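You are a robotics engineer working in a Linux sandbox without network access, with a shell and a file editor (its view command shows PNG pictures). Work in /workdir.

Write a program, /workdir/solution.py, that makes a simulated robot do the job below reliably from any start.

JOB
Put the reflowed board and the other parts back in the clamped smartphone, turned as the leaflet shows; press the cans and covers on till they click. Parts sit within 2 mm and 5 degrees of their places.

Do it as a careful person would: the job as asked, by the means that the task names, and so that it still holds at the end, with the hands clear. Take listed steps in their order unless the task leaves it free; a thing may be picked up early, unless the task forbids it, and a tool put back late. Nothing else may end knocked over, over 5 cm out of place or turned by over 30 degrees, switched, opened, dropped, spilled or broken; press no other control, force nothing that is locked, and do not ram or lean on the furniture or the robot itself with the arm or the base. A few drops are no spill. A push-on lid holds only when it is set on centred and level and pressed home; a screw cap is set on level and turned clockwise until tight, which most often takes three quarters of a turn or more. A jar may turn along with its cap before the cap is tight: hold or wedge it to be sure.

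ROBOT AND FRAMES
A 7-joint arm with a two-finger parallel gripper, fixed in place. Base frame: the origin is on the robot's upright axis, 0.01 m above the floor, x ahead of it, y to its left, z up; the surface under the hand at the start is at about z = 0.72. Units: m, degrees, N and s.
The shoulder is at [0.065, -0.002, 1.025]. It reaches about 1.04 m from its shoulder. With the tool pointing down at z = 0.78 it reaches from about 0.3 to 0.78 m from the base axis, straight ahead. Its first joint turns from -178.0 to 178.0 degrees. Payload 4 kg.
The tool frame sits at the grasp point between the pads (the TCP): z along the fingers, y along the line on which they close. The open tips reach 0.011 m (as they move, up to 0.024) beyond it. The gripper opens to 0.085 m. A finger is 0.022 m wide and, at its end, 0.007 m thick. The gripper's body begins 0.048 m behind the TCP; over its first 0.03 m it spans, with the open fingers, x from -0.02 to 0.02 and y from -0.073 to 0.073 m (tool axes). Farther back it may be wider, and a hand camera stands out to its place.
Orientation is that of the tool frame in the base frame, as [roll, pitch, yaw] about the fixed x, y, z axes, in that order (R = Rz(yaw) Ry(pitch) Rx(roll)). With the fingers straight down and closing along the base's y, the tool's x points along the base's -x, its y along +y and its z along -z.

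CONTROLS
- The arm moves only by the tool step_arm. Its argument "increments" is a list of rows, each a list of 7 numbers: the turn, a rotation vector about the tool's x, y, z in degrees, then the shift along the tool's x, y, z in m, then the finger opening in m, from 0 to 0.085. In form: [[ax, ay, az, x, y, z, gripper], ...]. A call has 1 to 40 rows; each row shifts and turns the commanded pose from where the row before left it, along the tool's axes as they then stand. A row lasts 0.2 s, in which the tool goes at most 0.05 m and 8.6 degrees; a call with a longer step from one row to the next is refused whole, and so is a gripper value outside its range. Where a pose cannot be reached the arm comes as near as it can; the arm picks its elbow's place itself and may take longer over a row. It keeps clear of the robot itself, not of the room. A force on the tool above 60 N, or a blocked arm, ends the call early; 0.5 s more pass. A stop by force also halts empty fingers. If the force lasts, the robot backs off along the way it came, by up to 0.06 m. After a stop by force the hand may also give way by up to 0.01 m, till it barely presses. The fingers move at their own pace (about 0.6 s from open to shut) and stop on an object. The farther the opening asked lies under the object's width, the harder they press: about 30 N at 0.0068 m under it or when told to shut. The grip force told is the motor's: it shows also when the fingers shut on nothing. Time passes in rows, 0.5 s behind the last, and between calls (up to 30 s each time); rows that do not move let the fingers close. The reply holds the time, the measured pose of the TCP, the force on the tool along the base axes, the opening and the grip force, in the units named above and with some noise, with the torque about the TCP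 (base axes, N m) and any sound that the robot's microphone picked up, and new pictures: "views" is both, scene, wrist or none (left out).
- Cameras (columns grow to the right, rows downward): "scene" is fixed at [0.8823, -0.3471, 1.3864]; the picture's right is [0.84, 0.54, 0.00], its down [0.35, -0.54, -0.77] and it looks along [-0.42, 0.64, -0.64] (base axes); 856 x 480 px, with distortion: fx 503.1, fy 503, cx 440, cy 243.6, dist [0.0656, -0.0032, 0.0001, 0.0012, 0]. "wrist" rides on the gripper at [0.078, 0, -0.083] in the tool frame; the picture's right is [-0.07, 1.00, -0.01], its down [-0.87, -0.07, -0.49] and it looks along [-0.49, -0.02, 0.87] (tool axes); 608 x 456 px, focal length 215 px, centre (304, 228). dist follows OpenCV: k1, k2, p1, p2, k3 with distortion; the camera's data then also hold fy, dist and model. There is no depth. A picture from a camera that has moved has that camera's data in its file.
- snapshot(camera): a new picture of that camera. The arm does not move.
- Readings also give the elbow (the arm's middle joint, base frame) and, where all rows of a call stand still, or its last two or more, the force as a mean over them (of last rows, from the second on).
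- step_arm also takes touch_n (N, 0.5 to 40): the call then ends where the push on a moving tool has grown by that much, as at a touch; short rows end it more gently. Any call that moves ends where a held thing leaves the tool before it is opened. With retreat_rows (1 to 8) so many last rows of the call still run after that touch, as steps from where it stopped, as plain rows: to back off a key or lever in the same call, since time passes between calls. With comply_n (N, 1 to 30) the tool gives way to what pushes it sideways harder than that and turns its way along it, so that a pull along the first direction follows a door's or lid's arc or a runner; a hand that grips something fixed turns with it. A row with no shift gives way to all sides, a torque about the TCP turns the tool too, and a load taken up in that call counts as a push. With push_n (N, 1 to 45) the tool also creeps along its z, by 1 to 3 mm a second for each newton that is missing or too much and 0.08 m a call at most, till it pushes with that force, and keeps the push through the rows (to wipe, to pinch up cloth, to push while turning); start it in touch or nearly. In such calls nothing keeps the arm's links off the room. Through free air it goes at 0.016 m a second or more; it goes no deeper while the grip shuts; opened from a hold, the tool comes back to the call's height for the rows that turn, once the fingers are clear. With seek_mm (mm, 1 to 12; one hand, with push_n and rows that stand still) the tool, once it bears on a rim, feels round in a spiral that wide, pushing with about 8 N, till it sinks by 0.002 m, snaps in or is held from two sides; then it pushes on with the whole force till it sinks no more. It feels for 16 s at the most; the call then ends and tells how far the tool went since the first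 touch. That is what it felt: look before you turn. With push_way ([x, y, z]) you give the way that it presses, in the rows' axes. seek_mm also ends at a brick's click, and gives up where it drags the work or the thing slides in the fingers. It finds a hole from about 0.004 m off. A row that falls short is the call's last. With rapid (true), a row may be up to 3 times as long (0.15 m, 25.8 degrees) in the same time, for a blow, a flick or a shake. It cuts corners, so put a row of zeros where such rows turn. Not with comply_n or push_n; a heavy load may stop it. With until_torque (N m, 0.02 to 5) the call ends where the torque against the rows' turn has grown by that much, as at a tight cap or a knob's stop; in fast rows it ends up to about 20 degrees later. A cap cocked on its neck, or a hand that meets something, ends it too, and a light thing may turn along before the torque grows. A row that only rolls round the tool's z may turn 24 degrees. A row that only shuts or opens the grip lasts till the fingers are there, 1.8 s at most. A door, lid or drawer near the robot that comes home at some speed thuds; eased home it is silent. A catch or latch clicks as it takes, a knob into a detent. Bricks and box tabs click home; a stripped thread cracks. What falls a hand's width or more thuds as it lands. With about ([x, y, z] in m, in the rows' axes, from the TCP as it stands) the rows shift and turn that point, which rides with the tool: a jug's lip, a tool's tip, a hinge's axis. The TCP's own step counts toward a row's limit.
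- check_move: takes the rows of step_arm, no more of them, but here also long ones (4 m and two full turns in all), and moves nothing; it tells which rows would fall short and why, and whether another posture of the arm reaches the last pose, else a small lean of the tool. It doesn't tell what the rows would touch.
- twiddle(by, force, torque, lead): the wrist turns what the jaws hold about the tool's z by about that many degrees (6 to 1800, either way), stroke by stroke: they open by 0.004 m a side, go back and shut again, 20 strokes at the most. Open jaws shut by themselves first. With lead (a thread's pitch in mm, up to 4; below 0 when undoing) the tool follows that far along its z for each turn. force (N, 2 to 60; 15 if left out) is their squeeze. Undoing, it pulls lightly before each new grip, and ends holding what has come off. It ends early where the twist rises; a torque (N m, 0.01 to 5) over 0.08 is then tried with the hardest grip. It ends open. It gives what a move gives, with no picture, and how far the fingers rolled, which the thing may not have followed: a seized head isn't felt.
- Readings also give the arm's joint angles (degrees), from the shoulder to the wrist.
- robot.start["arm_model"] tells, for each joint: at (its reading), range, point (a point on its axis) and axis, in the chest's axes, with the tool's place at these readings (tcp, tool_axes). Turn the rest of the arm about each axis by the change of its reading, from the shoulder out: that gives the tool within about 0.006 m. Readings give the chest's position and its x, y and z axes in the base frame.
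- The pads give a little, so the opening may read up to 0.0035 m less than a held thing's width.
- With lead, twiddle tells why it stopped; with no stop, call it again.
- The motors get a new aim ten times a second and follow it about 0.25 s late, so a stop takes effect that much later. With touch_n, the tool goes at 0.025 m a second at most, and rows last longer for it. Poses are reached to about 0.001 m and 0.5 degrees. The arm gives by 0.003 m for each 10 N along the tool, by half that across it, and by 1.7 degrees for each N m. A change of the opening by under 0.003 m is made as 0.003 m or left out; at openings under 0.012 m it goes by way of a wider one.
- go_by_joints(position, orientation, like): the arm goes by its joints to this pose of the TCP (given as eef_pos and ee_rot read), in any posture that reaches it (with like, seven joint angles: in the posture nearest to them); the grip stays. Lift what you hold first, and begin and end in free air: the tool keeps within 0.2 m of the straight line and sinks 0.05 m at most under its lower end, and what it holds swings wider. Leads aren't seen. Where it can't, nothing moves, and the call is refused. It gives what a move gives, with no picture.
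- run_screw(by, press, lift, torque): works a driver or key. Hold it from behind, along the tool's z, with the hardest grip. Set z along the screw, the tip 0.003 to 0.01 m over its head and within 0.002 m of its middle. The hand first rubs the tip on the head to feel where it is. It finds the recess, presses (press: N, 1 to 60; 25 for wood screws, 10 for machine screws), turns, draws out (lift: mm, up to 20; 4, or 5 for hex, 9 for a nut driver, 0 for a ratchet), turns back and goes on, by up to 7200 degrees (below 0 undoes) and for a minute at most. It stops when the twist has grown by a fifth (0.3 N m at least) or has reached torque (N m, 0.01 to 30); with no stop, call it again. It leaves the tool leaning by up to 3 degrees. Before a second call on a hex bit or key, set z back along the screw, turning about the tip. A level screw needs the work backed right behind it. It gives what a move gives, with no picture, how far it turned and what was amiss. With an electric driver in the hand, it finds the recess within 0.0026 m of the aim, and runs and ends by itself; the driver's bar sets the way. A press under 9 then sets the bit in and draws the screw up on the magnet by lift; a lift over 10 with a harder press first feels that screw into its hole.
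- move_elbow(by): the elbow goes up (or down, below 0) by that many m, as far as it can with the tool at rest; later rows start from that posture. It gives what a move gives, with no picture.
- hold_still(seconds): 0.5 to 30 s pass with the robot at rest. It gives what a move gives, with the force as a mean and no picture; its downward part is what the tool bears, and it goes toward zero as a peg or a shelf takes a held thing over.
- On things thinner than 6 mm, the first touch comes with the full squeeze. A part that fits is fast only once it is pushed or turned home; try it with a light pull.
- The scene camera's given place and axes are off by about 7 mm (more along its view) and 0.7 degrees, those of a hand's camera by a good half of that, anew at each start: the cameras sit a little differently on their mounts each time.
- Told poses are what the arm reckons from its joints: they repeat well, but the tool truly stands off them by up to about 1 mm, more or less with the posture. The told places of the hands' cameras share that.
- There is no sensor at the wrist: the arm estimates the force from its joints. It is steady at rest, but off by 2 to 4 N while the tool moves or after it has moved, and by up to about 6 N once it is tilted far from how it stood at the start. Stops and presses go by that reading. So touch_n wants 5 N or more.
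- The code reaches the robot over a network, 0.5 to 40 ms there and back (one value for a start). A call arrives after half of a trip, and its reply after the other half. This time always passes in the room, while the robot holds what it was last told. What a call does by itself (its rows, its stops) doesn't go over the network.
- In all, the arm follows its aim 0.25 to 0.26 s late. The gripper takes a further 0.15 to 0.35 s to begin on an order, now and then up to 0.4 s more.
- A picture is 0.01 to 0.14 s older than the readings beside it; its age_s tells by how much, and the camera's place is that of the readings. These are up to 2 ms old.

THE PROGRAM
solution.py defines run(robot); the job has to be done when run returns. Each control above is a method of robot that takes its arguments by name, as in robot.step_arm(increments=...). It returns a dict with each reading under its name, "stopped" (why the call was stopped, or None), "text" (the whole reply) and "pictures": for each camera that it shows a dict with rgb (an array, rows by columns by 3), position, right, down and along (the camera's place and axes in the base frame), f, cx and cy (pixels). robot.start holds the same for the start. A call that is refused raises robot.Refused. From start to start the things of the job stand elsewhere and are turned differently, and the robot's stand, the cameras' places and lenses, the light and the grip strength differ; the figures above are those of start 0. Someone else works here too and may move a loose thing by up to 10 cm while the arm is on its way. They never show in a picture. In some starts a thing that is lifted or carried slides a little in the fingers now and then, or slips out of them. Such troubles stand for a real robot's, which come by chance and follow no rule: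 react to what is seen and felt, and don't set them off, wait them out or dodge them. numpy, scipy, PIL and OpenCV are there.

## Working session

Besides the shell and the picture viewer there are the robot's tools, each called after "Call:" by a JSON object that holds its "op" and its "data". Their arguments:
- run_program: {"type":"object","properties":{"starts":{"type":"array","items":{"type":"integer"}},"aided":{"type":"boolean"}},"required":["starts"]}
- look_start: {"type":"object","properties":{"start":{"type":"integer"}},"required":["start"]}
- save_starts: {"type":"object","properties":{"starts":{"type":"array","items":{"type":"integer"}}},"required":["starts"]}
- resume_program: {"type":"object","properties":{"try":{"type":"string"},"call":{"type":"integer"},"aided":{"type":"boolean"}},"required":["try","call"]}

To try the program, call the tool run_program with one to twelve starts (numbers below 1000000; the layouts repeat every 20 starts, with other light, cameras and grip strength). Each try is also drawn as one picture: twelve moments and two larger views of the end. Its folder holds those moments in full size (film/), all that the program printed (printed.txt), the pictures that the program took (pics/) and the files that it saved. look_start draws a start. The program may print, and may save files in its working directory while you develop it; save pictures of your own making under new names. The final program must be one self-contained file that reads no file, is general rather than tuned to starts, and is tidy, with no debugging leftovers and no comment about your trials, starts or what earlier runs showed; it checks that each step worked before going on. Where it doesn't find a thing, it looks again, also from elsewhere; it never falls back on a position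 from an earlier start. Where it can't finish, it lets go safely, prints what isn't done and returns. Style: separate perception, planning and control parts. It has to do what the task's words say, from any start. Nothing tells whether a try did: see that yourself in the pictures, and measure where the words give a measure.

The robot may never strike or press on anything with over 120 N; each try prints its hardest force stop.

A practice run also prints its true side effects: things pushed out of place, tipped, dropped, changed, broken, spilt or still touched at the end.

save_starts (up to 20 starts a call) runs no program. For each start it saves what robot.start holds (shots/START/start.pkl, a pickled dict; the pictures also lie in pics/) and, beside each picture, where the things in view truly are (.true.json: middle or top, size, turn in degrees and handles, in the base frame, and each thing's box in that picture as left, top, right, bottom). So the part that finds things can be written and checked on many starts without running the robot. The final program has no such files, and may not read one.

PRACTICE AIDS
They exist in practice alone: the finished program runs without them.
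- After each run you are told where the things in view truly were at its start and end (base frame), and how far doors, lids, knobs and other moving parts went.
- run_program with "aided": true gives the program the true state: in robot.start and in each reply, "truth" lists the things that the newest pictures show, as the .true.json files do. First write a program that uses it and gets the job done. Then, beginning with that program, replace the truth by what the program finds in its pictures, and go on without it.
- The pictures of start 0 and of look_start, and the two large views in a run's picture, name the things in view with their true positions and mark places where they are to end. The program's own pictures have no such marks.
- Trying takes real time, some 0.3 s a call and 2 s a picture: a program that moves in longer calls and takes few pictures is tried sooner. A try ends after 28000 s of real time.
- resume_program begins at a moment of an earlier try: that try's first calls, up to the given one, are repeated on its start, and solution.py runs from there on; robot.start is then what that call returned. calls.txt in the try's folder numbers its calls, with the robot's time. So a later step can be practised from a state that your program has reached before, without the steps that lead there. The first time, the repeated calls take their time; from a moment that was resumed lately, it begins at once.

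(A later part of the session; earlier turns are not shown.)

```bash
cd /workdir && cat src/50_survey.py
```

```text
# =============================================================================================
# Planning: where to look
# =============================================================================================

WORK_AREA = (450.0, 0.0, 760.0), 650.0   # middle and half width of where the arm could reach a phone
FREE_SPACE = (-485, -900), (485, 225)    # in the phone's frame: over the bench and short of the leaflet
HAND_OUTLINE = (100, 25, -90), (100, -25, -90), (0, 75, -60), (0, -75, -60), (-50, 0, -150), (0, 0, -450)
TRAVEL_HEIGHT = 15.0                     # of the fingertips over the phone


def intrusion(phone, tool):
    """How far, and which way, the hand sticks out of the free space."""
    points = apply(inv(phone.pose) @ tool, HAND_OUTLINE)[:, :2]
    beyond = points - np.clip(points, *FREE_SPACE)
    return phone.pose[:3, :2] @ (beyond.max(0, initial=0) + beyond.min(0, initial=0))


def raised(phone, tool, gap=0.0, height=TRAVEL_HEIGHT):
    """The tool's pose moved up or down until the fingertips are that high over the phone."""
    return shift(z=phone.pose[2, 3] + height + tip_length(gap) - tool[2, 3]) @ tool


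def stand_under(part, body, mats):
    """A hull of the stand that a part hides. A stand is a little smaller than its part, and square with its mat."""
    mat = min(mats, key=lambda mat: norm(mat.foot - body.foot), default=body)
    return Body([box((0, 0), 0.8 * np.array(part.size[:2]) + 4, (MAT - STAND, part.hollow), "unknown")],
                levelled(body.pose) @ turn(z=wrap(yaw_of(mat.pose) - yaw_of(body.pose), 90)), body.scale)


class Lookout:
    """Takes the hand's camera round to find the phone and the parts."""

    def __init__(self, arm):
        self.arm = arm
        self.mount, self.gain = np.eye(4), None
        self.phone = None   # grows by the parts that are fitted
        self.places = {}    # the body of each loose part, where it was last seen
        self.first_views = []  # of the phone and the bench, before anything was touched
        self.mats = []
        self.stands = {}    # the stand on which each part was first seen
        self.handled = set()  # the parts that the fingers have been at

    def look(self):
        picture = self.arm.photograph("wrist")
        if self.gain is None:
            self.gain = white_balance(picture)
        keep(self)  #DBG
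        return View(picture, self.mount, [fingers(self.arm.tool, self.arm.gap)], self.gain)

    def look_from(self, tool):
        """Look from this pose, or from as near to it as the room and the arm's reach allow."""
        if self.phone:
            tool = pose(-intrusion(self.phone, tool)) @ tool
        self.arm.swing(self.arm.kinematics.leaned(tool))
        return self.look()

    def look_down(self, point, height, swivel=0.0, ahead=35.0):
        """Look from above with the fingertips that high over a point, and the point that far toward the camera."""
        heading = self.arm.kinematics.outward(point) + swivel
        return self.look_from(hand_down(point + Z * (height + tip_length(0)), heading) @ shift(x=-ahead))

    def look_near(self, point, height=10.0, ahead=35.0):
        """Look down on a place of the bench, with the fingers out of the way."""
        self.arm.grip(85)
        return self.look_down(np.append(point[:2], self.phone.pose[2, 3]), height, 0, ahead)

    def spot_phone(self, pattern):
        """Roughly where the phone is: by the fixed camera, or else by the hand's from several places."""
        picture = self.arm.robot.start["pictures"]["scene"]
        for azimuth in (0, 35, -35, 70, -70, None):
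            found = sight(View(picture, gain=white_balance(picture)), pattern, *WORK_AREA, (0.95, 1.05), 1)[0]
            if found.score > 0.17:
                return found.pose
            if azimuth is not None:
                self.look_down(rot(Z * azimuth) @ (550, 0, WORK_AREA[0][2]), 200)
                picture = self.arm.reply["pictures"]["wrist"]
        raise Trouble("the phone is nowhere to be seen")

    def measure_phone(self):
        """Find the phone's pose and size, and with them how the camera truly sits on the hand."""
        pattern = Pattern(chassis() + clamps(), 1)
        phone, views, bodies = Body(chassis(), self.spot_phone(pattern)), [], []
        for height, swivel, ahead in ((140, 0, 35), (90, 70, 75), (30, 140, 20), (20, 80, 0), (25, 0, 60), (20, -80, 80),
                                      (25, -140, 30), (100, -90, -10)):
            view = self.look_down(phone.pose[:3, 3], height, swivel, ahead)
            fits = []
            for scale in (phone.scale,) if len(views) > 2 else phone.scale * np.arange(0.88, 1.13, 0.04):
                T = sight(view, pattern, phone.pose[:3, 3], 45, [scale], 1)[0].pose
                fits.append(align([view], Body(phone.prisms, T, scale), (1.5, 1.5, 3, 0.5, 0.5, 1.5)))
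            fit = align([view], max(fits, key=lambda fit: fit.support).body, (2, 2, 4, 1, 1, 1), search=False)
            log('phone view', swivel, fit.support, fit.count, fit.body.scale)  #DBG
            if fit.support > 0.5:
                views.append(view)
                bodies.append(fit.body)
                phone, self.mount = calibrate(views, bodies)
        if len(views) < 5:
            raise Trouble("the phone could not be measured")

        spot = phone.to_base((8.5, 34, -POCKET_DEPTH))
        T = hand_down(spot + Z * tip_length(14), yaw_of(phone.pose) + 90)
        self.arm.grip(14)
        self.arm.swing(shift(z=40) @ T)
        self.arm.line(shift(z=15) @ T)
        if not self.arm.creep(shift(z=-15) @ T):
            raise Trouble("the phone could not be felt")
        error = Z * (self.arm.tool[2, 3] - T[2, 3])
        log('touch', error[2], self.arm.force, self.arm.gap)  #DBG
        self.arm.line(shift(z=40) @ T)
        self.mount = pose(error @ views[0].told[:3, :3]) @ self.mount
        self.phone, self.first_views = phone.moved(pose(error) @ phone.pose), views
        for view in views:
            view.pose = view.told @ self.mount
        PHONE[:] = [self.phone]; log('phone', self.phone.pose, self.phone.scale, 'mount', self.mount, 'gain', self.gain)  #DBG

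    def look_round(self):
        """Look over the bench on both sides of the phone."""
        stations = (-150, 50), (-280, 50), (-280, -120), (-150, -120), (180, -130), (330, -140), (340, 20), (180, 40)
        return [self.look_near(apply(self.phone.pose, (x, y, 0)), 65, 25) for x, y in stations]

    def survey(self):
        """Note where the mats and the parts seem to be."""
        views = self.look_round()
        self.first_views += views
        self.mats, self.places = find_mats(views, self.phone), identify(views, self.phone)
        self.stands = {part: stand_under(part, body, self.mats) for part, body in self.places.items() if part.kind != "back"}
        log('survey misses', [p.name for p in PARTS if p not in self.places])  #DBG

    def follow_mats(self, just_seen=None):
        """See whether a mat has been moved, and move along what was seen on it before."""
        mats = find_mats(self.look_round(), self.phone)
        for index, old in enumerate(self.mats):
            mat = min(mats, key=lambda mat: norm(mat.foot - old.foot), default=old)
            move = pose(mat.foot, rot(Z * wrap(yaw_of(mat.pose) - yaw_of(old.pose), 90))) @ pose(-old.foot)
            if 1.5 < np.linalg.norm(apply(move, old.points) - old.points, axis=1).max() < 200:
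                self.mats[index] = mat
                for bodies in self.places, self.stands:
                    bodies.update({part: body.moved(move @ body.pose) for part, body in bodies.items()
                                   if np.isfinite(overlap(body.foot[None], [old])) and body is not self.places.get(just_seen)})
            log('mat', mat.foot - old.foot)  #DBG

    def on_stand(self, part, body=None):
        """Whether the part lies on its own stand, which it overhangs."""
        body = body or self.places[part]
        return (tilt_of(body.pose) < 10 and abs(body.foot[2] - part.height_on(STAND, self.phone)) < 3
                and norm(body.foot - self.stands.get(part, body).foot) < 10)

    def free_stand(self, part):
        """The largest stand on which no other part lies."""
        return max((stand for other, stand in self.stands.items() if other is part or other not in self.places),
                   key=lambda stand: np.ptp(stand.prisms[0].outline, axis=0).min(), default=None)

    @property
    def ground(self):
        """The phone, its fixture, the bench and the mats."""
        bench = box((0, 0), (1000, 600), (BENCH - 20, BENCH), "unknown")
        return [self.phone, replace(self.phone, prisms=fixture()), replace(self.phone, prisms=[bench]), *self.mats]

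    def other_parts(self, part):
        return [body for other, body in self.places.items() if other is not part]

    def obstacles(self, part):
        """What is known to stand round a part."""
        stands = [stand for other, stand in self.stands.items() if other is not part or not self.on_stand(part)]
        return self.ground + stands + self.other_parts(part)

    def rested(self, part, body):
        """The body set level and onto its support, of which pictures tell little; or None if nothing is there to bear it."""
        supports = self.ground, *([other] for other in (*self.stands.values(), *self.other_parts(part)))
        outline = np.insert((body.points + unit(body.points - body.foot))[:, :2], 2, body.points[:, 2].min(), 1)
        propped = part.kind == "back" or overlap(outline, itertools.chain(*supports)) > 1
        if lean_of(body.pose) < (1.4 if body.upright else 2.2) * part.blur + 8 * (not propped):
            body = body.moved(levelled(body.pose))
        elif not propped:
            return None
        points = np.array([body.points[body.points[:, 2].argmin()], body.foot])
        gap = min(np.concatenate([from_above(support, points)[0] for support in supports]) - points[0, 2], key=abs)
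        if part.kind == "back" or self.on_stand(part, body):
            return body
        return body.moved(shift(z=gap) @ body.pose) if abs(gap) < 4 else None

    def recognise(self, part, guess):
        """Look closely at a guessed place; return the part's fit if it is there."""
        view = self.look_near(guess.foot, max(8, part.pattern.radius - 45), min(70, 90 - 0.7 * part.pattern.radius))
        fit = best_fit(part, sight(view, part.pattern, guess.foot, 15, [guess.scale], 2), guess.scale)
        log('recognise', part.name, fit and fit.info, fit and off_truth(part, fit.body))  #DBG
        return fit

    def credible(self, part, fit):
        """Whether a fit rests on something, and is not merely to what has been there all along."""
        body = fit.body
        if self.rested(part, body) is None:
            return False
        on_any_stand = abs(body.foot[2] - part.height_on(STAND, self.phone)) < 3
        at_home = norm((body.foot - self.stands.get(part, body).foot)[:2]) < part.pattern.radius
        if on_any_stand or at_home or norm(part.off_seat(body, self.phone)[:2, 3]) < 4:
            return True
        for view in sorted(self.first_views, key=lambda view: norm(view.eye - body.foot))[:3]:
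            earlier = align([view], body, (0.5, 0.5, 0.5, 0.3, 0.3, 1), search=False)
            log('   earlier', fit.quality, fit.support, earlier.support, earlier.count, resemblance(view, earlier.body)[0], off_truth(part, body))  #DBG
            if earlier.count > 20 and earlier.support > 0.65 * fit.support and resemblance(view, earlier.body)[0] > 0.25:
                return False
        return True

    def search(self, part, station, thorough):
        """Look at a place from two sides; return the part's fit if it seems to lie on anything near there."""
        height, scale, best = max(10, 1.5 * (part.pattern.radius - 25)), self.phone.scale, None
        views = [self.look_near(station, height, ahead) for ahead in (15, 70)]
        if part.dark:
            guess = Body(part.prisms, pose((*station[:2], part.height_on(0, self.phone)), self.phone.pose[:3, :3]), scale)
            body = by_lens(views, guess, self.phone, 80, (-2, 0, 2))
            if body and self.rested(part, body):
                best = Fit(body, support=0.0, count=0, quality=0.7)
        for patterns in (part.patterns, part.leanings) if thorough else [[part.pattern]]:
            sightings = scan(views[1], part, patterns, self.phone, (BENCH, MAT, STAND, 1), self.other_parts(part))
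            for sighting in sightings:
                foot = Body(part.prisms[:1], sighting.pose, scale).foot
                buried = any(norm((foot - stand.foot)[:2]) < 4 and foot[2] < stand.foot[2] - 4 for stand in self.stands.values())
                sighting.score *= (not buried) / (1 + (norm((foot - station)[:2]) / (80 + height)) ** 2)
            sightings.sort(key=lambda sighting: -sighting.score)
            borne = (sighting for sighting in sightings if self.rested(part, Body(part.prisms, sighting.pose, scale)))
            credible = functools.partial(self.credible, part)
            best = better(best, best_fit(part, itertools.islice(borne, 24), scale, views[:1], self.ground[:2], credible))
            if best and best.quality > 0.55:
                break
        log('search', best and best.info, best and off_truth(part, best.body))  #DBG
        return best

    def find(self, part, undisturbed):
        """Look for a part where it was last known to be, and then ever farther from there until a fit convinces."""
        origin = self.places.get(part, self.phone).foot
        best = undisturbed and part in self.places and self.recognise(part, self.places[part])
        grid = [apply(self.phone.pose, (x, y, 0)) for x in range(-385, 386, 110) for y in (-160, -50, 60)]
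        for count, station in enumerate([origin] + sorted(grid, key=lambda point: norm(point - origin))):
            if best and (not count or best.quality > (0.3 if norm((best.body.foot - origin)[:2]) < 15 else 0.6 - 0.01 * count)):
                break
            if count == 1:
                self.follow_mats()
            fit = self.search(part, station, norm(station - origin) < 150)
            if fit and norm((fit.body.foot - station)[:2]) > 25:
                fit.quality *= 0.8   # it was seen from afar
                fit = better(fit, self.search(part, fit.body.foot, True))
            best = better(best, fit)
        if not best:
            raise Hopeless("it is nowhere to be seen")
        body = best.body
        if abs(body.pose[2, 2]) < 0.5 and body.pose[:3, 2] @ self.places.get(part, body).pose[:3, 2] < -0.5:
            middle = body.to_base(Z * part.size[2] / 2)   # on its side it looks alike both ways, so it faces as it was laid
            body = body.moved(pose(middle) @ turn(z=180) @ pose(-middle) @ body.pose)
        self.places[part] = self.rested(part, body) or body
        return self.places[part]

    def measure(self, part, body, tool):
        """A loose part's pose from two looks, the second of them from this pose of the tool."""
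        views = [self.look_from(pose(-60 * tool[:3, 0] * (1, 1, 0)) @ tool), self.look_from(tool)]
        tilt, yaw = 2.5 if part.kind == "back" or tilt_of(body.pose) > 5 else 0.3, part.blur / 2
        body = align(views[:1], body, (0.8, 0.8, 1, tilt, tilt, yaw)).body
        fit = align(views, body, (0.4, 0.4, 2, tilt, tilt, yaw / 2))
        log('measure', fit.support, fit.count, off_truth(part, fit.body), 'level', (fit.body.pose[2, 3] - self.phone.pose[2, 3]) / body.scale + part.hollow)  #DBG
        error = fit.body.pose[2, 3] - part.height_on(STAND, self.phone)
        if abs(error) < 2.5 and tilt < 1:   # a stand is level, and its height is better known than seen
            T = levelled(shift(z=-0.8 * error) @ fit.body.pose)
            fit = align(views[:1], body.moved(T), (0.5, 0.5, 0, 0, 0, yaw / 2), search=False)
        if fit.support < 0.42 and not (part.dark and by_lens(views, fit.body, self.phone, 2.5)):
            raise Trouble("it is no longer where it was")
        self.places[part] = fit.body
        if self.on_stand(part) and part not in self.handled and part.kind != "back":
            self.stands[part] = stand_under(part, fit.body, self.mats)
        self.handled.add(part)
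        return fit.body

    def measure_held(self, part, held):
        """Look at the part in the fingers and the phone below; return the part's pose in the tool's frame."""
        view, tool = self.look(), self.arm.tool
        spread = np.abs(np.array([(0.3, 0.25, 2.0), (0.4, 0.6, 2.0 if part.kind == "tray" else 0.5)]) @ held[:3, :3]).ravel()
        fit = align([view], Body(part.prisms, tool @ held, self.phone.scale), spread, [self.phone])
        log('held', fit.support, fit.count, (inv(tool) @ fit.body.pose)[:3, 3] - held[:3, 3], rotvec(inv(tool) @ fit.body.pose @ inv(held)))  #DBG
        self.refit_phone([view], fit.body)
        return inv(tool) @ fit.body.pose if fit.support > 0.5 else held

    def refit_phone(self, views, other):
        """The arm's own errors differ with its posture, so the phone is measured anew beside each part."""
        fit = align(views, self.phone, (0.3, 0.3, 0, 0, 0, 0.1), [other], search=False)
        log('  phone', fit.support, fit.count, inv(self.phone.pose) @ fit.body.pose)  #DBG
        if fit.support > 0.5 and fit.count > 100:
            self.phone = fit.body

    def inspect(self, part):
        """Look at a part that lies on its seat; return its pose relative to the seat."""
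        T = raised(self.phone, hand_down(part.seat_in(self.phone)[:3, 3], bearing(self.arm.aim[:3, 0])))
        views = [self.look_from(T), self.look_from(T @ shift(x=-60))]
        body = self.places[part]
        self.refit_phone(views, body)
        body = by_lens(views, body, self.phone, 5) if part.dark else by_edges(views, part, body, self.phone)
        log('inspect', 1, 1, 1, body and part.off_seat(body, self.phone), 'true', true_seat(part))  #DBG
        if body is None:
            raise Trouble("it is not to be seen face up on its seat")
        offset = part.off_seat(body, self.phone)
        self.places[part] = body.moved(part.seat_in(self.phone) @ offset)
        return offset

    def note_fitted(self, part):
        """From now on the part belongs to the phone."""
        local = inv(self.phone.pose) @ self.places.pop(part).pose
        local = pose((*local[:2, 3] / self.phone.scale, part.seat[2]), rot(Z * yaw_of(local)))
        self.phone = replace(self.phone, prisms=self.phone.prisms + [prism.moved(local) for prism in part.prisms])
```

```bash
cd /workdir && cat src/70_job.py
```

```text
# =============================================================================================
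# Planning: the job
# =============================================================================================

ATTEMPTS = 20
SQUEEZE = 2.5        # how far under a part's width the fingers are told to close
SNAP_FORCE = 45.0    # as much as any catch takes
TRAY_FORCE = 15.0


def looks_seated(part, offset):
    """Whether a part's pose relative to its seat is as good as the pictures can tell."""
    return (norm(offset[:2, 3]) < 1.2 and offset[2, 3] < 3 and tilt_of(offset) < 2.5 + part.blur
            and abs(yaw_of(offset)) < max(3.5, part.blur * (part.kind == "pocket")))


def hides(cover, part):
    """Whether a can or cover lies over the part's seat."""
    apart = abs(np.subtract(cover.seat, part.seat)) - np.add(cover.size, part.size) / 2
    return cover.kind in ("can", "cover", "back") and apart[:2].max() < -2


class Job:
    def __init__(self, robot):
        self.arm = Arm(robot)
        self.lookout = Lookout(self.arm)
        self.failed = []     # what did not work: the kind of move, the place of the part and the tool's pose
        self.origin = None   # the tool's pose where it took the part that it holds
        self.clicks = 0      # those heard before the part in hand was begun

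    @property
    def phone(self):
        return self.lookout.phone

    def failures(self, move, body):
        """The tool's poses at which this kind of move has left the body where it lies."""
        return [T for kind, place, T in self.failed if kind == move and norm(place - body.foot) < 15]

    def rise(self, height=TRAVEL_HEIGHT):
        T = raised(self.phone, self.arm.aim, self.arm.opening, height) if self.phone else self.arm.aim
        if T[2, 3] > self.arm.aim[2, 3]:
            self.arm.line(T, pace=10)

    def close_on(self, grasp, probe):
        """Go down round a part, farther than planned by the probe unless the fingers touch, and grip and lift it.

        Return the part's pose in the tool's frame.
        """
        arm, T = self.arm, grasp.tool
        growth = (tip_length(grasp.opening) - tip_length(grasp.width)) * T[2, 2]
        arm.grip(grasp.opening)
        arm.line(shift(z=max(grasp.depth + 1, raised(self.phone, T, grasp.opening, STAND + 3)[2, 3] - T[2, 3])) @ T, pace=10)
        if arm.creep(shift(z=-(probe and probe + growth)) @ T, pace=2.5):
            arm.rest(growth)
            log('touched', arm.tool[2, 3] - T[2, 3], arm.force)  #DBG
        beneath = grasp.body.points[:, 2].min() - fingertips(arm.tool, grasp.width, margin=0)[:, 2].min()
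        if probe and beneath > 1.7:   # beyond an edge they would close on what the part lies on
            arm.rest(beneath - 0.5)
        if grasp.depth - (arm.tool[2, 3] - T[2, 3]) < -LEAST_DEPTH * T[2, 2] - probe / 2:
            raise Trouble("something is in the way of the fingers")
        held = inv(arm.tool) @ grasp.body.pose
        held[1, 3] = inv(grasp.hold)[1, 3]   # the fingers centre it
        arm.ease_shut(grasp.width - SQUEEZE)
        log('gripped', inv(T) @ arm.tool, arm.gap - grasp.width, arm.squeeze)  #DBG
        if not arm.holds(grasp.width):
            raise Trouble("the fingers did not get hold of it")
        self.origin, arm.lost_at = arm.aim, None
        arm.line(shift(z=6) @ arm.aim, pace=3)
        return held

    def take(self, part, grasp):
        """Pick a part up from above; return its pose in the tool's frame."""
        log('grasp', grasp.hold[:3, 3], round(bearing(grasp.hold[:3, 0])), 'lean', 180 - tilt_of(grasp.hold), 'depth', grasp.depth, 'cost', grasp.cost)  #DBG
        grasp.body = self.lookout.measure(part, grasp.body, raised(self.phone, grasp.tool, 85, TRAVEL_HEIGHT + 3))
        self.arm.swing(raised(self.phone, grasp.tool, grasp.opening, 10))
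        self.failed.append(("grasp", grasp.body.foot, grasp.tool))
        held = self.close_on(grasp, 0 if self.lookout.on_stand(part) else 2.5)
        self.failed.pop()
        self.rise(TRAVEL_HEIGHT + np.ptp(corners(part, grasp.body)[:, 2]))
        return held

    def check_hold(self, part, grasp):
        if not self.arm.holds(grasp.width):
            spot = apply(self.arm.tool if self.arm.lost_at is None else self.arm.lost_at, inv(grasp.hold)[:3, 3])
            self.lookout.places[part], self.origin = grasp.body.moved(pose(spot)), None
            raise Trouble("it slipped out of the fingers")

    def carry(self, part, grasp, held, target):
        """Bring the held part over a pose; return its pose in the tool's frame as it is seen there."""
        self.check_hold(part, grasp)
        fault(self, part, grasp, target)  #DBG
        self.arm.swing(raised(self.phone, target @ grasp.hold, grasp.width))
        self.check_hold(part, grasp)
        return self.lookout.measure_held(part, held)

    def let_go(self, release=RELEASE):
        """Open just enough to release, and wider once the fingers are clear."""
        arm, width = self.arm, self.arm.gap
        arm.grip(width + release)
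        log('opened', self.arm.gap - width, self.arm.squeeze, self.arm.force)  #DBG
        if arm.gap < width + 1.5:
            arm.grip(width + 2 * release)
        self.origin = None
        arm.line(pose(arm.tool[:3, 3] + 6 * Z, arm.aim[:3, :3]), pace=3)
        self.withdraw()

    def withdraw(self):
        """Bring the hand up, upright and open."""
        arm = self.arm
        if tilt_of(arm.aim) < 160:
            self.rise(SLANT_HEIGHT)
            arm.slant(arm.kinematics.leaned(hand_down(arm.tool[:3, 3], bearing(arm.aim[:3, 1]) + 90)))
        self.rise()
        arm.grip(85)

    def put_down(self, T, release=RELEASE):
        """Let the held part go at this pose of the tool, or where it touches something before."""
        arm = self.arm
        arm.swing(shift(z=arm.aim[2, 3] - T[2, 3]) @ T)
        if arm.aim[2, 3] > T[2, 3] + 15:
            arm.line(shift(z=10) @ T, pace=10)
        if arm.creep(T, pace=2.5):
            log('touched', arm.tool[2, 3] - T[2, 3], arm.force)  #DBG
            arm.rest()
        log('release', inv(self.phone.pose)[:3, :3] @ (arm.tool - T)[:3, 3], arm.squeeze)  #DBG
        self.let_go(release)

    def set_on_seat(self, part, grasp, held):
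        """Lower the part as far as the fingers can go, and let it settle on its seat."""
        held = self.carry(part, grasp, held, part.seat_in(self.phone))
        seat = part.seat_in(self.phone)
        T = seat @ grasp.hold
        T = pose(seat[:3, 3] - (T @ held)[:3, 3]) @ T
        T = misplace(self, part, T)  #DBG
        self.put_down(shift(z=release_height(part, T, grasp.width, self.phone)) @ T)
        self.lookout.places[part] = grasp.body.moved(seat)

    def rescue(self, part, body):
        """Bring a part that lies flat or upset to a stand: a thin one to its own, so that it overhangs."""
        arm, obstacles, failed = self.arm, self.lookout.obstacles(part), self.failures("pinch", body)
        stand = self.lookout.stands.get(part) if body.upright and part.thin else self.lookout.free_stand(part)
        choices = pinches(part, body, stand, self.phone, obstacles, arm.kinematics) if stand and len(failed) < 2 else []
        others = [other for other in obstacles if other is not stand]

        def suits(grasp):
            """Whether the hand has room at the stand, and the part then lies better than it does now."""
            end = body.moved(grasp.goal @ inv(grasp.hold))
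            return (norm(end.foot - body.foot) + norm(rotvec(end.pose @ inv(body.pose))) > 25
                    and overlap(hand_hull(grasp.goal, grasp.width, 2 * RELEASE), others) < 0
                    and (not body.upright or any(grasps(part, end, True, self.phone, others, arm.kinematics))))

        grasp = choose(choices, self.phone, arm.kinematics, failed, SLANT_HEIGHT, suits)
        if grasp is None:
            return False
        log('pinch', 180 - tilt_of(grasp.tool), arm.kinematics.twist(grasp.tool), 'to', 180 - tilt_of(grasp.goal), arm.kinematics.twist(grasp.goal), 'tilt', tilt_of(body.pose), tilt_of(grasp.goal @ inv(grasp.hold)), 'depth', grasp.depth)  #DBG
        self.failed.append(("pinch", body.foot, grasp.tool))
        self.rise(SLANT_HEIGHT)
        arm.travel(raised(self.phone, grasp.tool, height=SLANT_HEIGHT))
        held = self.close_on(grasp, 3.0)
        self.rise(SLANT_HEIGHT)
        arm.travel(raised(self.phone, grasp.goal, height=SLANT_HEIGHT))
        self.check_hold(part, grasp)
        end = grasp.goal @ inv(grasp.hold)
        self.put_down(pose((end - grasp.goal @ held)[:3, 3]) @ grasp.goal, 2 * RELEASE)
        self.lookout.places[part] = body.moved(end)
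        self.failed.pop()
        return True

    def touch(self, part, body):
        """Lay the shut fingers lightly on a part; return how much higher than expected they find it."""
        arm = self.arm
        T = pressing_pose(part, body, self.phone, self.lookout.obstacles(part), arm.kinematics, bearing(arm.aim[:3, 0]))
        arm.swing(raised(self.phone, T))
        arm.grip(0)
        arm.line(shift(z=4.5) @ T, pace=5)
        arm.creep(shift(z=-6) @ T)
        return arm.tool[2, 3] - T[2, 3]

    def drag(self, part, goal, stir=0.0):
        """Slide a part under the fingertips to a pose, and there round a circle as wide as the stir."""
        arm, body = self.arm, self.lookout.places[part]
        self.touch(part, body)
        start = pose(arm.tool[:3, 3] - 1.5 * Z, arm.aim[:3, :3])
        turned = pose(np.append(goal[:2, 3], 0), rot(Z * (yaw_of(goal) - yaw_of(body.pose))))
        end = turned @ shift(*-body.foot[:2]) @ start
        log('drag', 0.0, inv(start) @ end)  #DBG
        arm.line(end, pace=3)
        for angle in range(0, 361, 60) if stir else ():
            arm.line(pose(rot(Z * angle) @ X * stir) @ end)
        self.lookout.places[part] = body.moved(goal)
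        self.withdraw()

    def bring_out(self, part, body):
        """Slide a part that the fingers cannot get round toward the robot, or where it has more room."""
        arm, failed = self.arm, self.failures("slide", body)
        ways = (nudges if part.kind == "back" else slides)(part, body, self.phone, self.lookout.obstacles(part), arm.kinematics)
        _, goal, T = min(ways, key=lambda way: way[0] + 5 * sum(norm(way[1] - other) < SLIDE / 2 for other in failed))
        self.failed.append(("slide", body.foot, goal))
        if T is None:
            return self.drag(part, goal)
        arm.swing(raised(self.phone, T))
        arm.grip(0)
        touched = arm.creep(shift(z=-3) @ T, pace=2.5)
        arm.rest(0.7 if touched else 4)   # so as not to drag along what the part lies on
        arm.creep(goal @ inv(body.pose) @ arm.aim, pace=3)
        log('shove', arm.tool[2, 3] - T[2, 3], norm((arm.tool - T)[:2, 3]), inv(self.phone.pose)[:3, :3] @ (goal - body.pose)[:3, 3])  #DBG
        self.lookout.places[part] = body.moved(goal)
        self.withdraw()

    def settle(self, part):
        """See and feel whether a part lies on its seat, and nudge it until it does."""
        for _ in range(4):
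            offset = self.lookout.inspect(part)
            seat = self.lookout.places[part].moved(self.lookout.places[part].pose @ inv(offset))
            if looks_seated(part, offset):
                if part.kind != "pocket":
                    return
                height = self.touch(part, seat)
                log('felt', height)  #DBG
                self.withdraw()
                if abs(height) < 0.8:
                    return
            self.drag(part, seat.pose, stir=1.5 * (part.kind == "pocket"))
        raise Trouble("it does not settle on its seat")

    def press(self, part):
        """Press a can or cover on until it clicks: in the middle, and if need be toward each side."""
        for x, y in (0, 0), (0, -0.25), (0, 0.25), (0.25, 0), (-0.25, 0):
            spot = part.seat_in(self.phone) @ shift(x * part.size[0], y * part.size[1])
            log('feel', x, y,  #DBG
            self.touch(part, self.lookout.places[part].moved(spot))
            )  #DBG
            self.arm.push(-Z, SNAP_FORCE)
            log('press', self.arm.clicks > self.clicks, self.arm.tool[2, 3] - tip_length(0) - spot[2, 3] - part.size[2] * self.phone.scale, self.arm.force)  #DBG
            self.withdraw()
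            if self.arm.clicks > self.clicks:
                return
        raise Trouble("it did not click on")

    def slide_in(self, part, grasp, held):
        """Feed the tray into its slot as far as the fingers allow, and draw them back."""
        arm, scale = self.arm, self.phone.scale
        mouth = scale * part.size[0]
        held = self.carry(part, grasp, held, self.phone.pose @ shift(-10, -18))   # it shows best against the black battery
        seat = part.seat_in(self.phone)
        home = levelled(seat @ inv(held))
        home = pose(apply(seat, -X * mouth / 2) - apply(home @ held, -X * mouth / 2)) @ home

        def out(x, y=0.0, z=0.0):
            return pose(seat[:3, :3] @ (x, y, z)) @ home

        arm.swing(raised(self.phone, out(mouth + 3), grasp.width))
        for y, z in (0, 0.4), (0, -0.7), (0, 1.5), (1, 0.4), (-1, 0.4), (0, 2.6), (0, -1.8):
            arm.line(out(mouth + 3, y, z), pace=5)
            if not arm.creep(out(mouth - 4, y, z)):
                arm.creep(out(6, y, z), pace=2.5, give=7)
            log('feed', y, z, inv(seat) @ arm.tool @ held, arm.force @ seat[:3, :3])  #DBG
            self.check_hold(part, grasp)
            if (inv(seat) @ arm.tool @ held)[0, 3] < 0.6 * mouth:
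                break
        else:
            arm.line(out(mouth + 3), pace=5)
            raise Trouble("it does not go into its slot")
        arm.grip(grasp.width + 2 * RELEASE)
        self.origin, self.lookout.places[part] = None, grasp.body.moved(seat)
        arm.line(out(mouth + 3, y, z), pace=5)

    def push_home(self, part):
        """Push the tray in with the side of the shut fingers, until its cap lies on the phone's side as that is felt nearby."""
        arm, seat, start = self.arm, part.seat_in(self.phone), self.arm.aim

        def stop(aside, force):
            T = pose(aside * seat[:3, 1]) @ start
            arm.line(T, pace=10)
            arm.push(-seat[:3, 0], force)
            reached = (inv(seat) @ arm.tool)[0, 3]
            log('stop', aside, inv(self.phone.pose) @ arm.tool, arm.force @ seat[:3, :3])  #DBG
            arm.line(T, pace=10)
            return reached

        arm.grip(0)
        if arm.gap > 3:
            raise Trouble("the fingers did not get clear of it")
        home = stop(-30, TRAY_FORCE / 2) + CAP_THICKNESS * self.phone.scale
        proud = stop(0, TRAY_FORCE) - home
        if proud > 0.6:
            proud = stop(0, 2 * TRAY_FORCE) - home
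        log('pushed', proud)  #DBG
        self.withdraw()
        if proud > 1.5:
            raise Hopeless("it is stuck in its slot")
        if proud < -1.1:
            raise Trouble("it is not in its slot")

    def attempt(self, part, first):
        """Take a part one step from wherever it lies toward being fitted; return whether it now is."""
        arm, lookout = self.arm, self.lookout
        log('=====', part.name, time.process_time())  #DBG
        body = lookout.find(part, first)
        offset = part.off_seat(body, self.phone)
        if norm(offset[:3, 3]) > 5 or norm(rotvec(offset)) > 20 or part.kind == "tray":
            choices = grasps(part, body, lookout.on_stand(part), self.phone, lookout.obstacles(part), arm.kinematics)
            failed = self.failures("grasp", body)
            patience = 5 if part.kind == "back" else 2 + lookout.on_stand(part)
            grasp = choose(choices, self.phone, arm.kinematics, failed) if len(failed) < patience else None
            if grasp is None:
                lookout.follow_mats(part)
                if part.kind == "back" or not self.rescue(part, body):
                    self.bring_out(part, body)
                return False
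            held = self.take(part, grasp)
            if part.kind == "tray":
                self.slide_in(part, grasp, held)
                self.push_home(part)
                return True
            self.set_on_seat(part, grasp, held)
        self.settle(part)
        if part.kind != "pocket":
            self.press(part)
            lookout.inspect(part)  #DBG
        return True

    def recover(self):
        """Put back what is still in the fingers, and get the hand clear."""
        if self.origin is not None and self.arm.squeeze > 4:
            self.rise(TRAVEL_HEIGHT if tilt_of(self.origin) > 160 else SLANT_HEIGHT)
            self.put_down(self.origin)
        elif self.arm.opening < 85:
            self.let_go()
        else:
            self.withdraw()

    def install(self, part):
        """Fit a part; return None, or why that did not work."""
        reason, self.failed, self.clicks = "the fingers cannot get at it", [], self.arm.clicks
        for count in range(ATTEMPTS):
            try:
                if self.attempt(part, count == 0):
                    return self.lookout.note_fitted(part)
            except Trouble as trouble:
                reason = str(trouble)
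                log('TROUBLE', trouble)  #DBG
                self.recover()
                if isinstance(trouble, Hopeless):
                    break
        return reason

    def run(self):
        undone = dict.fromkeys(PARTS, "the work ended early")
        try:
            self.lookout.measure_phone()
            self.lookout.survey()
            for index, part in enumerate(PARTS):
                missing = [other.name for other in PARTS[:index] if undone[other] and hides(part, other)]
                undone[part] = f"the {missing[0]} is missing under it" if missing else self.install(part)
        except Trouble as trouble:
            print(f"Stopped, because {trouble}.")
        for part, reason in undone.items():
            if reason:
                print(f"Not done: the {part.name} is not fitted, because {reason}.")
        with contextlib.suppress(Trouble):
            self.recover()
            self.rise(TRAVEL_HEIGHT + 60)


def run(robot):
    Job(robot).run()
```

```bash
cd /workdir && cat dev/fault3.py; grep -n -i "selfie" runs/047_start121/log.txt | head -30 | cut -c1-200; wc -l runs/047_start121/log.txt
```

```text
# fault injection: the selfie camera is let go beside its seat, several times
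_N = [0]
def misplace(job, part, T):
    if not part.dark or _N[0]: return T
    _N[0] += 1
    k = int(abs(job.phone.pose[0, 3]) * 1000) % 4
    x, y, z, a = ((-9, -3, 3, 10), (12, 0, 1, 25), (8, -80, 0, 35), (2, -1.5, 0, 12))[k]
    log('MISPLACE', x, y, a)
    return pose(job.phone.pose[:3, :3] @ (x, y, z)) @ T @ turn(z=a)
_install = Job.install
def install(self, part):
    return _install(self, part) if any(k in part.name for k in ('main', 'shield', 'selfie')) else None
Job.install = install
98:336/61 ===== selfie camera 30.406
99:338/62 recognise selfie camera [0.42 0.92 52 0.85 0.84 0.57] [-0.1 -0.3 0.9 -0.7 0 0]
112:369/67 ===== selfie camera 31.059
198:509/131 ===== selfie camera 58.781
267:634/187 ===== selfie camera 84.503
316:723/225 ===== selfie camera 105.449
395:855/285 ===== selfie camera 135.034
467:988/343 ===== selfie camera 161.864
566:1143/417 ===== selfie camera 197.711
639:1263/471 ===== selfie camera 224.097
719:1398/527 ===== selfie camera 250.764
732:1442/537 ===== selfie camera 253.566
818:1601/605 ===== selfie camera 280.65
907:1753/677 ===== selfie camera 310.695
993:1909/749 ===== selfie camera 342.877
1077:2033/805 ===== selfie camera 374.735
1156:2185/875 ===== selfie camera 407.163
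1250:2344/949 ===== selfie camera 442.373
1319:2473/1007 ===== selfie camera 469.414
1391:2610/1069 ===== selfie camera 496.703
1480:2765/1141 ===== selfie camera 532.662
1566 runs/047_start121/log.txt
```

```bash
cd /workdir && sed -n 98,270p runs/047_start121/log.txt | grep -v "earlier" | grep -v "search None" | cut -c1-170 | head -70
```

```text
336/61 ===== selfie camera 30.406
338/62 recognise selfie camera [0.42 0.92 52 0.85 0.84 0.57] [-0.1 -0.3 0.9 -0.7 0 0]
338/62 grasp [0 3.5 23.28] 90 lean 0 depth 4.234 cost 4.218
342/64 measure 0.75 120 [-0.1 0 1 -0.2 0 0] level -15.973
351/64 gripped [0.48 0.6 -0.64 -0.1 0 -0.18] -0.16 33.9
355/65 held 0.368 19 [0.02 -0 0.54] [0 -0 -0]
355/65   phone 0.603 174 [-0.59 0.13 0 -0 -0 0.07]
355/65 MISPLACE 2 -1.5 12
361/65 release [0.44 0.1 0.31] 34.2
362/65 opened 3.4 0.1 [0.8 -0.2 -1]
369/67   phone 0.72 1495 [0.06 -0.41 0 -0 0 0.11]
369/67 lens 0.2 [-1.25 1.25 0]
369/67 inspect 1 1 1 None true [-2.2 -0.2 -0.8 7.3 90]
369/67 TROUBLE it is not to be seen face up on its seat
369/67 ===== selfie camera 31.059
373/69 lens 1.837 [-1 0.5 -2]
373/69 search [0.11 0.63 41 0.87 0.86 0.25] [-72.5 -69 -21.5 8.4 90 90]
377/71 lens 0.792 [-50.25 -17.75 -2]
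377/71 search [0.15 0.52 56 0.8 0.8 0.28] [-49.6 -49 -24.9 17.1 0.6 90]
393/79 mat [0.05 -0.09 0]
393/79 mat [0.95 0.36 -0]
397/81 lens 1.726 [3.75 55.5 0]
397/81 search [0.16 0.71 76 0.91 0.9 0.35] [-69.6 -69.3 -22.6 -8.3 87.2 90]
401/83 lens 0.423 [-31.75 -14 -2]
401/83 search [0.32 0.69 55 0.92 0.91 0.4] [-70.4 -69.5 -22.4 -4 91 90]
405/85 lens 1.029 [-0.25 -54.25 2]
405/85 search [0.14 0.68 71 0.83 0.27 0.38] [-29.1 0 1.8 -7 3.9 90]
409/87 lens 0.327 [52.25 -57 2]
413/89 lens 1.043 [-39.75 -29.75 2]
413/89 search [0.29 0.49 35 0.9 0.9 0.25] [-139.4 -20.8 -17.2 -19.5 90.5 90]
417/91 lens 0.833 [45 -10.75 -2]
417/91 search [0.25 0.62 37 0.82 0.81 0.31] [-142.6 -15.8 -16.5 -1.4 88.6 90]
421/93 lens 0.798 [56.75 -25.5 -2]
425/95 lens 0.627 [-59 -12.25 2]
429/97 lens 0.75 [-12.75 26 0]
433/99 lens 0.71 [-21.25 -47.75 -2]
437/101 lens 0.52 [-44.25 17.25 -2]
441/103 lens 0.507 [49.5 -33 -2]
445/105 lens 0.284 [-3 74 2]
449/107 lens 0.534 [-13.75 77.5 -2]
453/109 lens 0.569 [-51.25 -52.5 0]
457/111 lens 0.161 [38.75 -8 -2]
461/113 lens 0.39 [-2.75 40.25 2]
465/115 lens 0.707 [-45.75 -63.25 0]
469/117 lens 0.604 [0.5 -79 0]
473/119 lens 0.484 [46.25 34.75 -2]
477/121 lens 0.648 [19.25 -75.75 -2]
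481/123 lens 0.795 [-71 -6.5 0]
497/131 mat [-0.01 0.05 -0]
497/131 mat [0.95 0.36 -0]
506/131 drag 0 [-25.03 -0.08 0 0 0 0]
509/131 ===== selfie camera 58.781
513/133 lens 0.96 [-51.25 -22 -2]
513/133 search [0.3 0.73 88 0.87 0.86 0.44] [-71.9 -69.7 -22.7 -4.4 90.8 90]
530/141 mat [0.06 -0.26 0]
530/141 mat [0.95 0.36 -0]
534/143 lens 0.657 [8.25 -24.25 0]
534/143 search [0.21 0.57 37 0.89 0.88 0.27] [-80 -46.4 -22.1 9.8 91.2 90]
538/145 lens 1.336 [-1.25 17.25 -2]
538/145 search [0.23 0.81 42 0.91 0.9 0.41] [-49.2 -50.9 -22.2 -4.4 90.5 90]
542/147 lens 0.695 [-51.5 37.5 0]
546/149 lens 1.979 [3.75 55.75 0]
546/149 search [0.22 0.5 56 0.84 0.83 0.25] [10.9 -26.7 -16.5 -0.1 90.8 90]
550/151 lens 0.809 [-15 -8 0]
550/151 search [0.24 0.56 66 0.82 0.82 0.3] [11.6 -22.1 -16.4 -5.8 89.6 90]
554/153 lens 0.725 [40.75 -31.75 -2]
558/155 lens 0 [67.5 -83 0]
558/155 search [0.12 0.76 90 0.44 0.43 0.28] [-200.4 -88.9 -20.8 2.8 93.1 90]
562/157 lens 0.306 [14 -28 2]
566/159 lens 0.152 [2.5 79.75 -2]
```

```bash
cd /workdir && cat src/00_head.py src/10_shapes.py
```

```text
"""Reassemble the clamped smartphone.

Lengths are millimetres and angles degrees; poses are 4 x 4 matrices in the base frame.
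The file has four parts: shapes, perception, control and planning.
"""
import collections  #DBG
import contextlib
import functools
import itertools
from dataclasses import dataclass, replace

import cv2
import numpy as np
from scipy.optimize import least_squares
from scipy.spatial.transform import Rotation


# =============================================================================================
# Geometry helpers
# =============================================================================================

X, Y, Z = np.eye(3)


def rot(vector):
    return cv2.Rodrigues(np.radians(np.asarray(vector, float)))[0]


def rotvec(matrix):
    return np.degrees(Rotation.from_matrix(matrix[:3, :3]).as_rotvec())


def pose(position=(0, 0, 0), rotation=np.eye(3)):
    T = np.eye(4)
    T[:3, :3], T[:3, 3] = rotation, position
    return T


def shift(x=0.0, y=0.0, z=0.0):
    return pose((x, y, z))


def turn(x=0.0, y=0.0, z=0.0):
    return pose(rotation=rot((x, y, z)))


def inv(T):
    return pose(-T[:3, :3].T @ T[:3, 3], T[:3, :3].T)


def apply(T, points):
    return np.asarray(points, float) @ T[:3, :3].T + T[:3, 3]


def unit(vectors):
    return vectors / (np.linalg.norm(vectors, axis=-1, keepdims=True) + 1e-12)


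def norm(vector):
    return float(np.linalg.norm(vector))


def wrap(angle, period=360.0):
    return (angle + period / 2) % period - period / 2


def bearing(vector):
    return float(np.degrees(np.arctan2(vector[1], vector[0])))


def yaw_of(T):
    return bearing((T[0, 0] + T[1, 1], T[1, 0] - T[0, 1]))


def tilt_of(T):
    return float(np.degrees(np.arccos(np.clip(T[2, 2], -1, 1))))


def levelled(T):
    """The nearest pose that has one of its axes exactly upright."""
    axis = np.argmax(abs(T[2, :3]))
    lean = np.cross(np.sign(T[2, axis]) * T[:3, axis], Z)
    return pose(T[:3, 3], rot(unit(lean) * np.degrees(np.arcsin(norm(lean)))) @ T[:3, :3])


def lean_of(T):
    return norm(rotvec(levelled(T) @ inv(T)))


def between(A, B, share):
    """The pose that share of the way from A to B."""
    return pose(A[:3, 3] + share * (B[:3, 3] - A[:3, 3]), A[:3, :3] @ rot(share * rotvec(inv(A) @ B)))


def hand_down(position, heading):
    """Tool pose with the fingers down and its x axis, the camera's side, toward the heading."""
    return pose(position, rot(Z * heading) @ np.diag([1.0, -1.0, -1.0]))


# =============================================================================================
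# Shapes: solids made of upright prisms
# =============================================================================================

PAINTS = {
    "unknown": (0, 0, 0), "hidden": (0, 0, 0), "black": (50, 50, 52), "silver": (170, 170, 170),
    "white": (185, 185, 185), "lens": (45, 45, 85), "blue": (60, 82, 128), "green": (58, 86, 72),
    "yellow": (170, 138, 70), "copper": (135, 88, 62), "orange": (165, 100, 40), "red": (165, 45, 25),
    "navy": (42, 66, 120), "teal": (25, 95, 100),
}
PAINT = {name: index for index, name in enumerate(PAINTS)}
UNKNOWN, HIDDEN, BLACK = PAINT["unknown"], PAINT["hidden"], PAINT["black"]
COLOURS = np.array(list(PAINTS.values()), float)
METALS = ("silver", "yellow", "copper")


class Prism:
    """A convex outline between two heights. A hollow prism is cut out of those before it."""

    def __init__(self, outline, heights, paint, side=None, hollow=False):
        self.outline, (self.low, self.high), self.hollow = np.array(outline, float), heights, hollow
        self.paint = PAINT[paint]
        self.side = PAINT[side or ("unknown" if paint in METALS else paint)]  # metal sides mirror the room
        along = unit(np.roll(self.outline, -1, 0) - self.outline)
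        walls = np.column_stack([along[:, 1], -along[:, 0], np.zeros(len(along))])
        self.normals = np.vstack([Z, -Z, walls])
        self.offsets = np.r_[self.high, -self.low, (walls[:, :2] * self.outline).sum(1)]

    def moved(self, T):
        """The prism shifted and turned about the upright."""
        names = list(PAINTS)
        return Prism(self.outline @ T[:2, :2].T + T[:2, 3], T[2, 3] + np.array([self.low, self.high]),
                     names[self.paint], names[self.side], self.hollow)

    def cut(self, origin, rays, up):
        """Where rays enter and leave, and whether that is by a face that looks up and by one that looks down."""
        slope, facing = self.normals @ rays.T + 1e-12, self.normals @ up
        reach = (self.offsets - self.normals @ origin)[:, None] / slope
        enter, leave = np.where(slope < 0, reach, -1e9).max(0), np.where(slope > 0, reach, 1e9).min(0)
        return enter, leave, (enter == reach[facing > 0.7]).any(0), (leave == reach[facing < -0.7]).any(0)

    def rim(self, spacing):
        """Points along the upper and the lower outline and up the corners of a tall box, and their tangents."""
        sides = np.roll(self.outline, -1, 0) - self.outline
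        ends = np.cumsum(np.linalg.norm(sides, axis=1))
        count = max(8, int(ends[-1] / spacing))
        way = (np.arange(count) + 0.5) * ends[-1] / count
        which = np.searchsorted(ends, way)
        along = unit(sides)[which]
        flat = self.outline[which] + sides[which] - (ends[which] - way)[:, None] * along
        lines = [(np.insert(flat, 2, height, 1), np.insert(along, 2, 0, 1))
                 for height in (self.high, self.low)[:1 + (self.high - self.low >= 0.25)]]
        if len(self.outline) == 4 and self.high - self.low > 3:
            lines += [(np.insert(self.outline, 2, height, 1), np.tile(Z, (4, 1)))
                      for height in np.linspace(self.low + 0.8, self.high - 0.8, 4)]
        return tuple(map(np.vstack, zip(*lines)))


def box(centre, size, heights, paint, radius=0.0, **options):
    outline = []
    for quarter, sign in enumerate([(1, 1), (-1, 1), (-1, -1), (1, -1)]):
        pivot = np.add(centre, np.multiply(sign, np.divide(size, 2) - radius))
        angles = np.radians(90 * quarter + np.linspace(0, 90, 5 if radius else 1))
        outline.extend(pivot + radius * np.column_stack([np.cos(angles), np.sin(angles)]))
    return Prism(outline, heights, paint, **options)


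def disc(centre, diameter, heights, paint, **options):
    angles = np.radians(np.arange(0, 360, 18))
    return Prism(centre + diameter / 2 * np.column_stack([np.cos(angles), np.sin(angles)]), heights, paint, **options)


@dataclass
class Body:
    """Prisms at a pose and a scale."""
    prisms: list
    pose: np.ndarray
    scale: float = 1.0

    def moved(self, T):
        return Body(self.prisms, T, self.scale)

    def to_base(self, points):
        return apply(self.pose, self.scale * np.asarray(points, float))

    def points(self):
        """The corners of all its prisms."""
        return self.to_base(np.vstack([np.insert(prism.outline, 2, height, 1)
                                       for prism in self.prisms for height in (prism.low, prism.high)]))

    @property
    def foot(self):
        """The place under its middle on which it rests."""
        low, high = self.points.min(0), self.points.max(0)
        return self.pose[:3, 3] if self.upright else np.append((low + high)[:2] / 2, low[2])

    @property
    def upright(self):
        return tilt_of(self.pose) < 45

    def cast(self, origin, rays):
        """Distance to the body and its paint along unit rays."""
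        origin, rays = apply(inv(self.pose), origin) / self.scale, rays @ self.pose[:3, :3]
        depth, paint = np.full(len(rays), np.inf), np.full(len(rays), UNKNOWN)
        side = paint.copy()
        for prism in self.prisms:
            enter, leave, by_top, by_floor = prism.cut(origin, rays, self.pose[2, :3])
            if prism.hollow:
                hit = (enter < depth + 1e-3) & (depth < leave)
                depth[hit], paint[hit] = leave[hit], np.where(by_floor, prism.paint, side)[hit]
            else:
                hit = (enter > 0) & (enter < leave) & (enter < depth + 1e-3)
                depth[hit], paint[hit], side[hit] = enter[hit], np.where(by_top, prism.paint, prism.side)[hit], prism.side
        return depth * self.scale, paint


def cast(bodies, origin, rays):
    """Distance, paint and number of the first body that each ray meets."""
    depth, paint = map(np.array, zip(*[body.cast(origin, rays) for body in bodies]))
    first, each = depth.argmin(0), np.arange(len(rays))
    return depth[first, each], paint[first, each], np.where(np.isfinite(depth.min(0)), first, -1)
```

```bash
cd /workdir && awk 'length>130 && !/#DBG$/ {print FILENAME": "FNR": "length}' src/*.py; grep -n "corners(" src/*.py | cut -c1-170
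```

```text
src/28_identify.py: 49: 131
src/60_grasp.py: 110: 142
src/60_grasp.py: 224: 140
src/60_grasp.py: 232: 133
src/28_identify.py:76:def corners(part, body, margin=0.0):
src/70_job.py:79:        self.rise(TRAVEL_HEIGHT + np.ptp(corners(part, grasp.body)[:, 2]))
```

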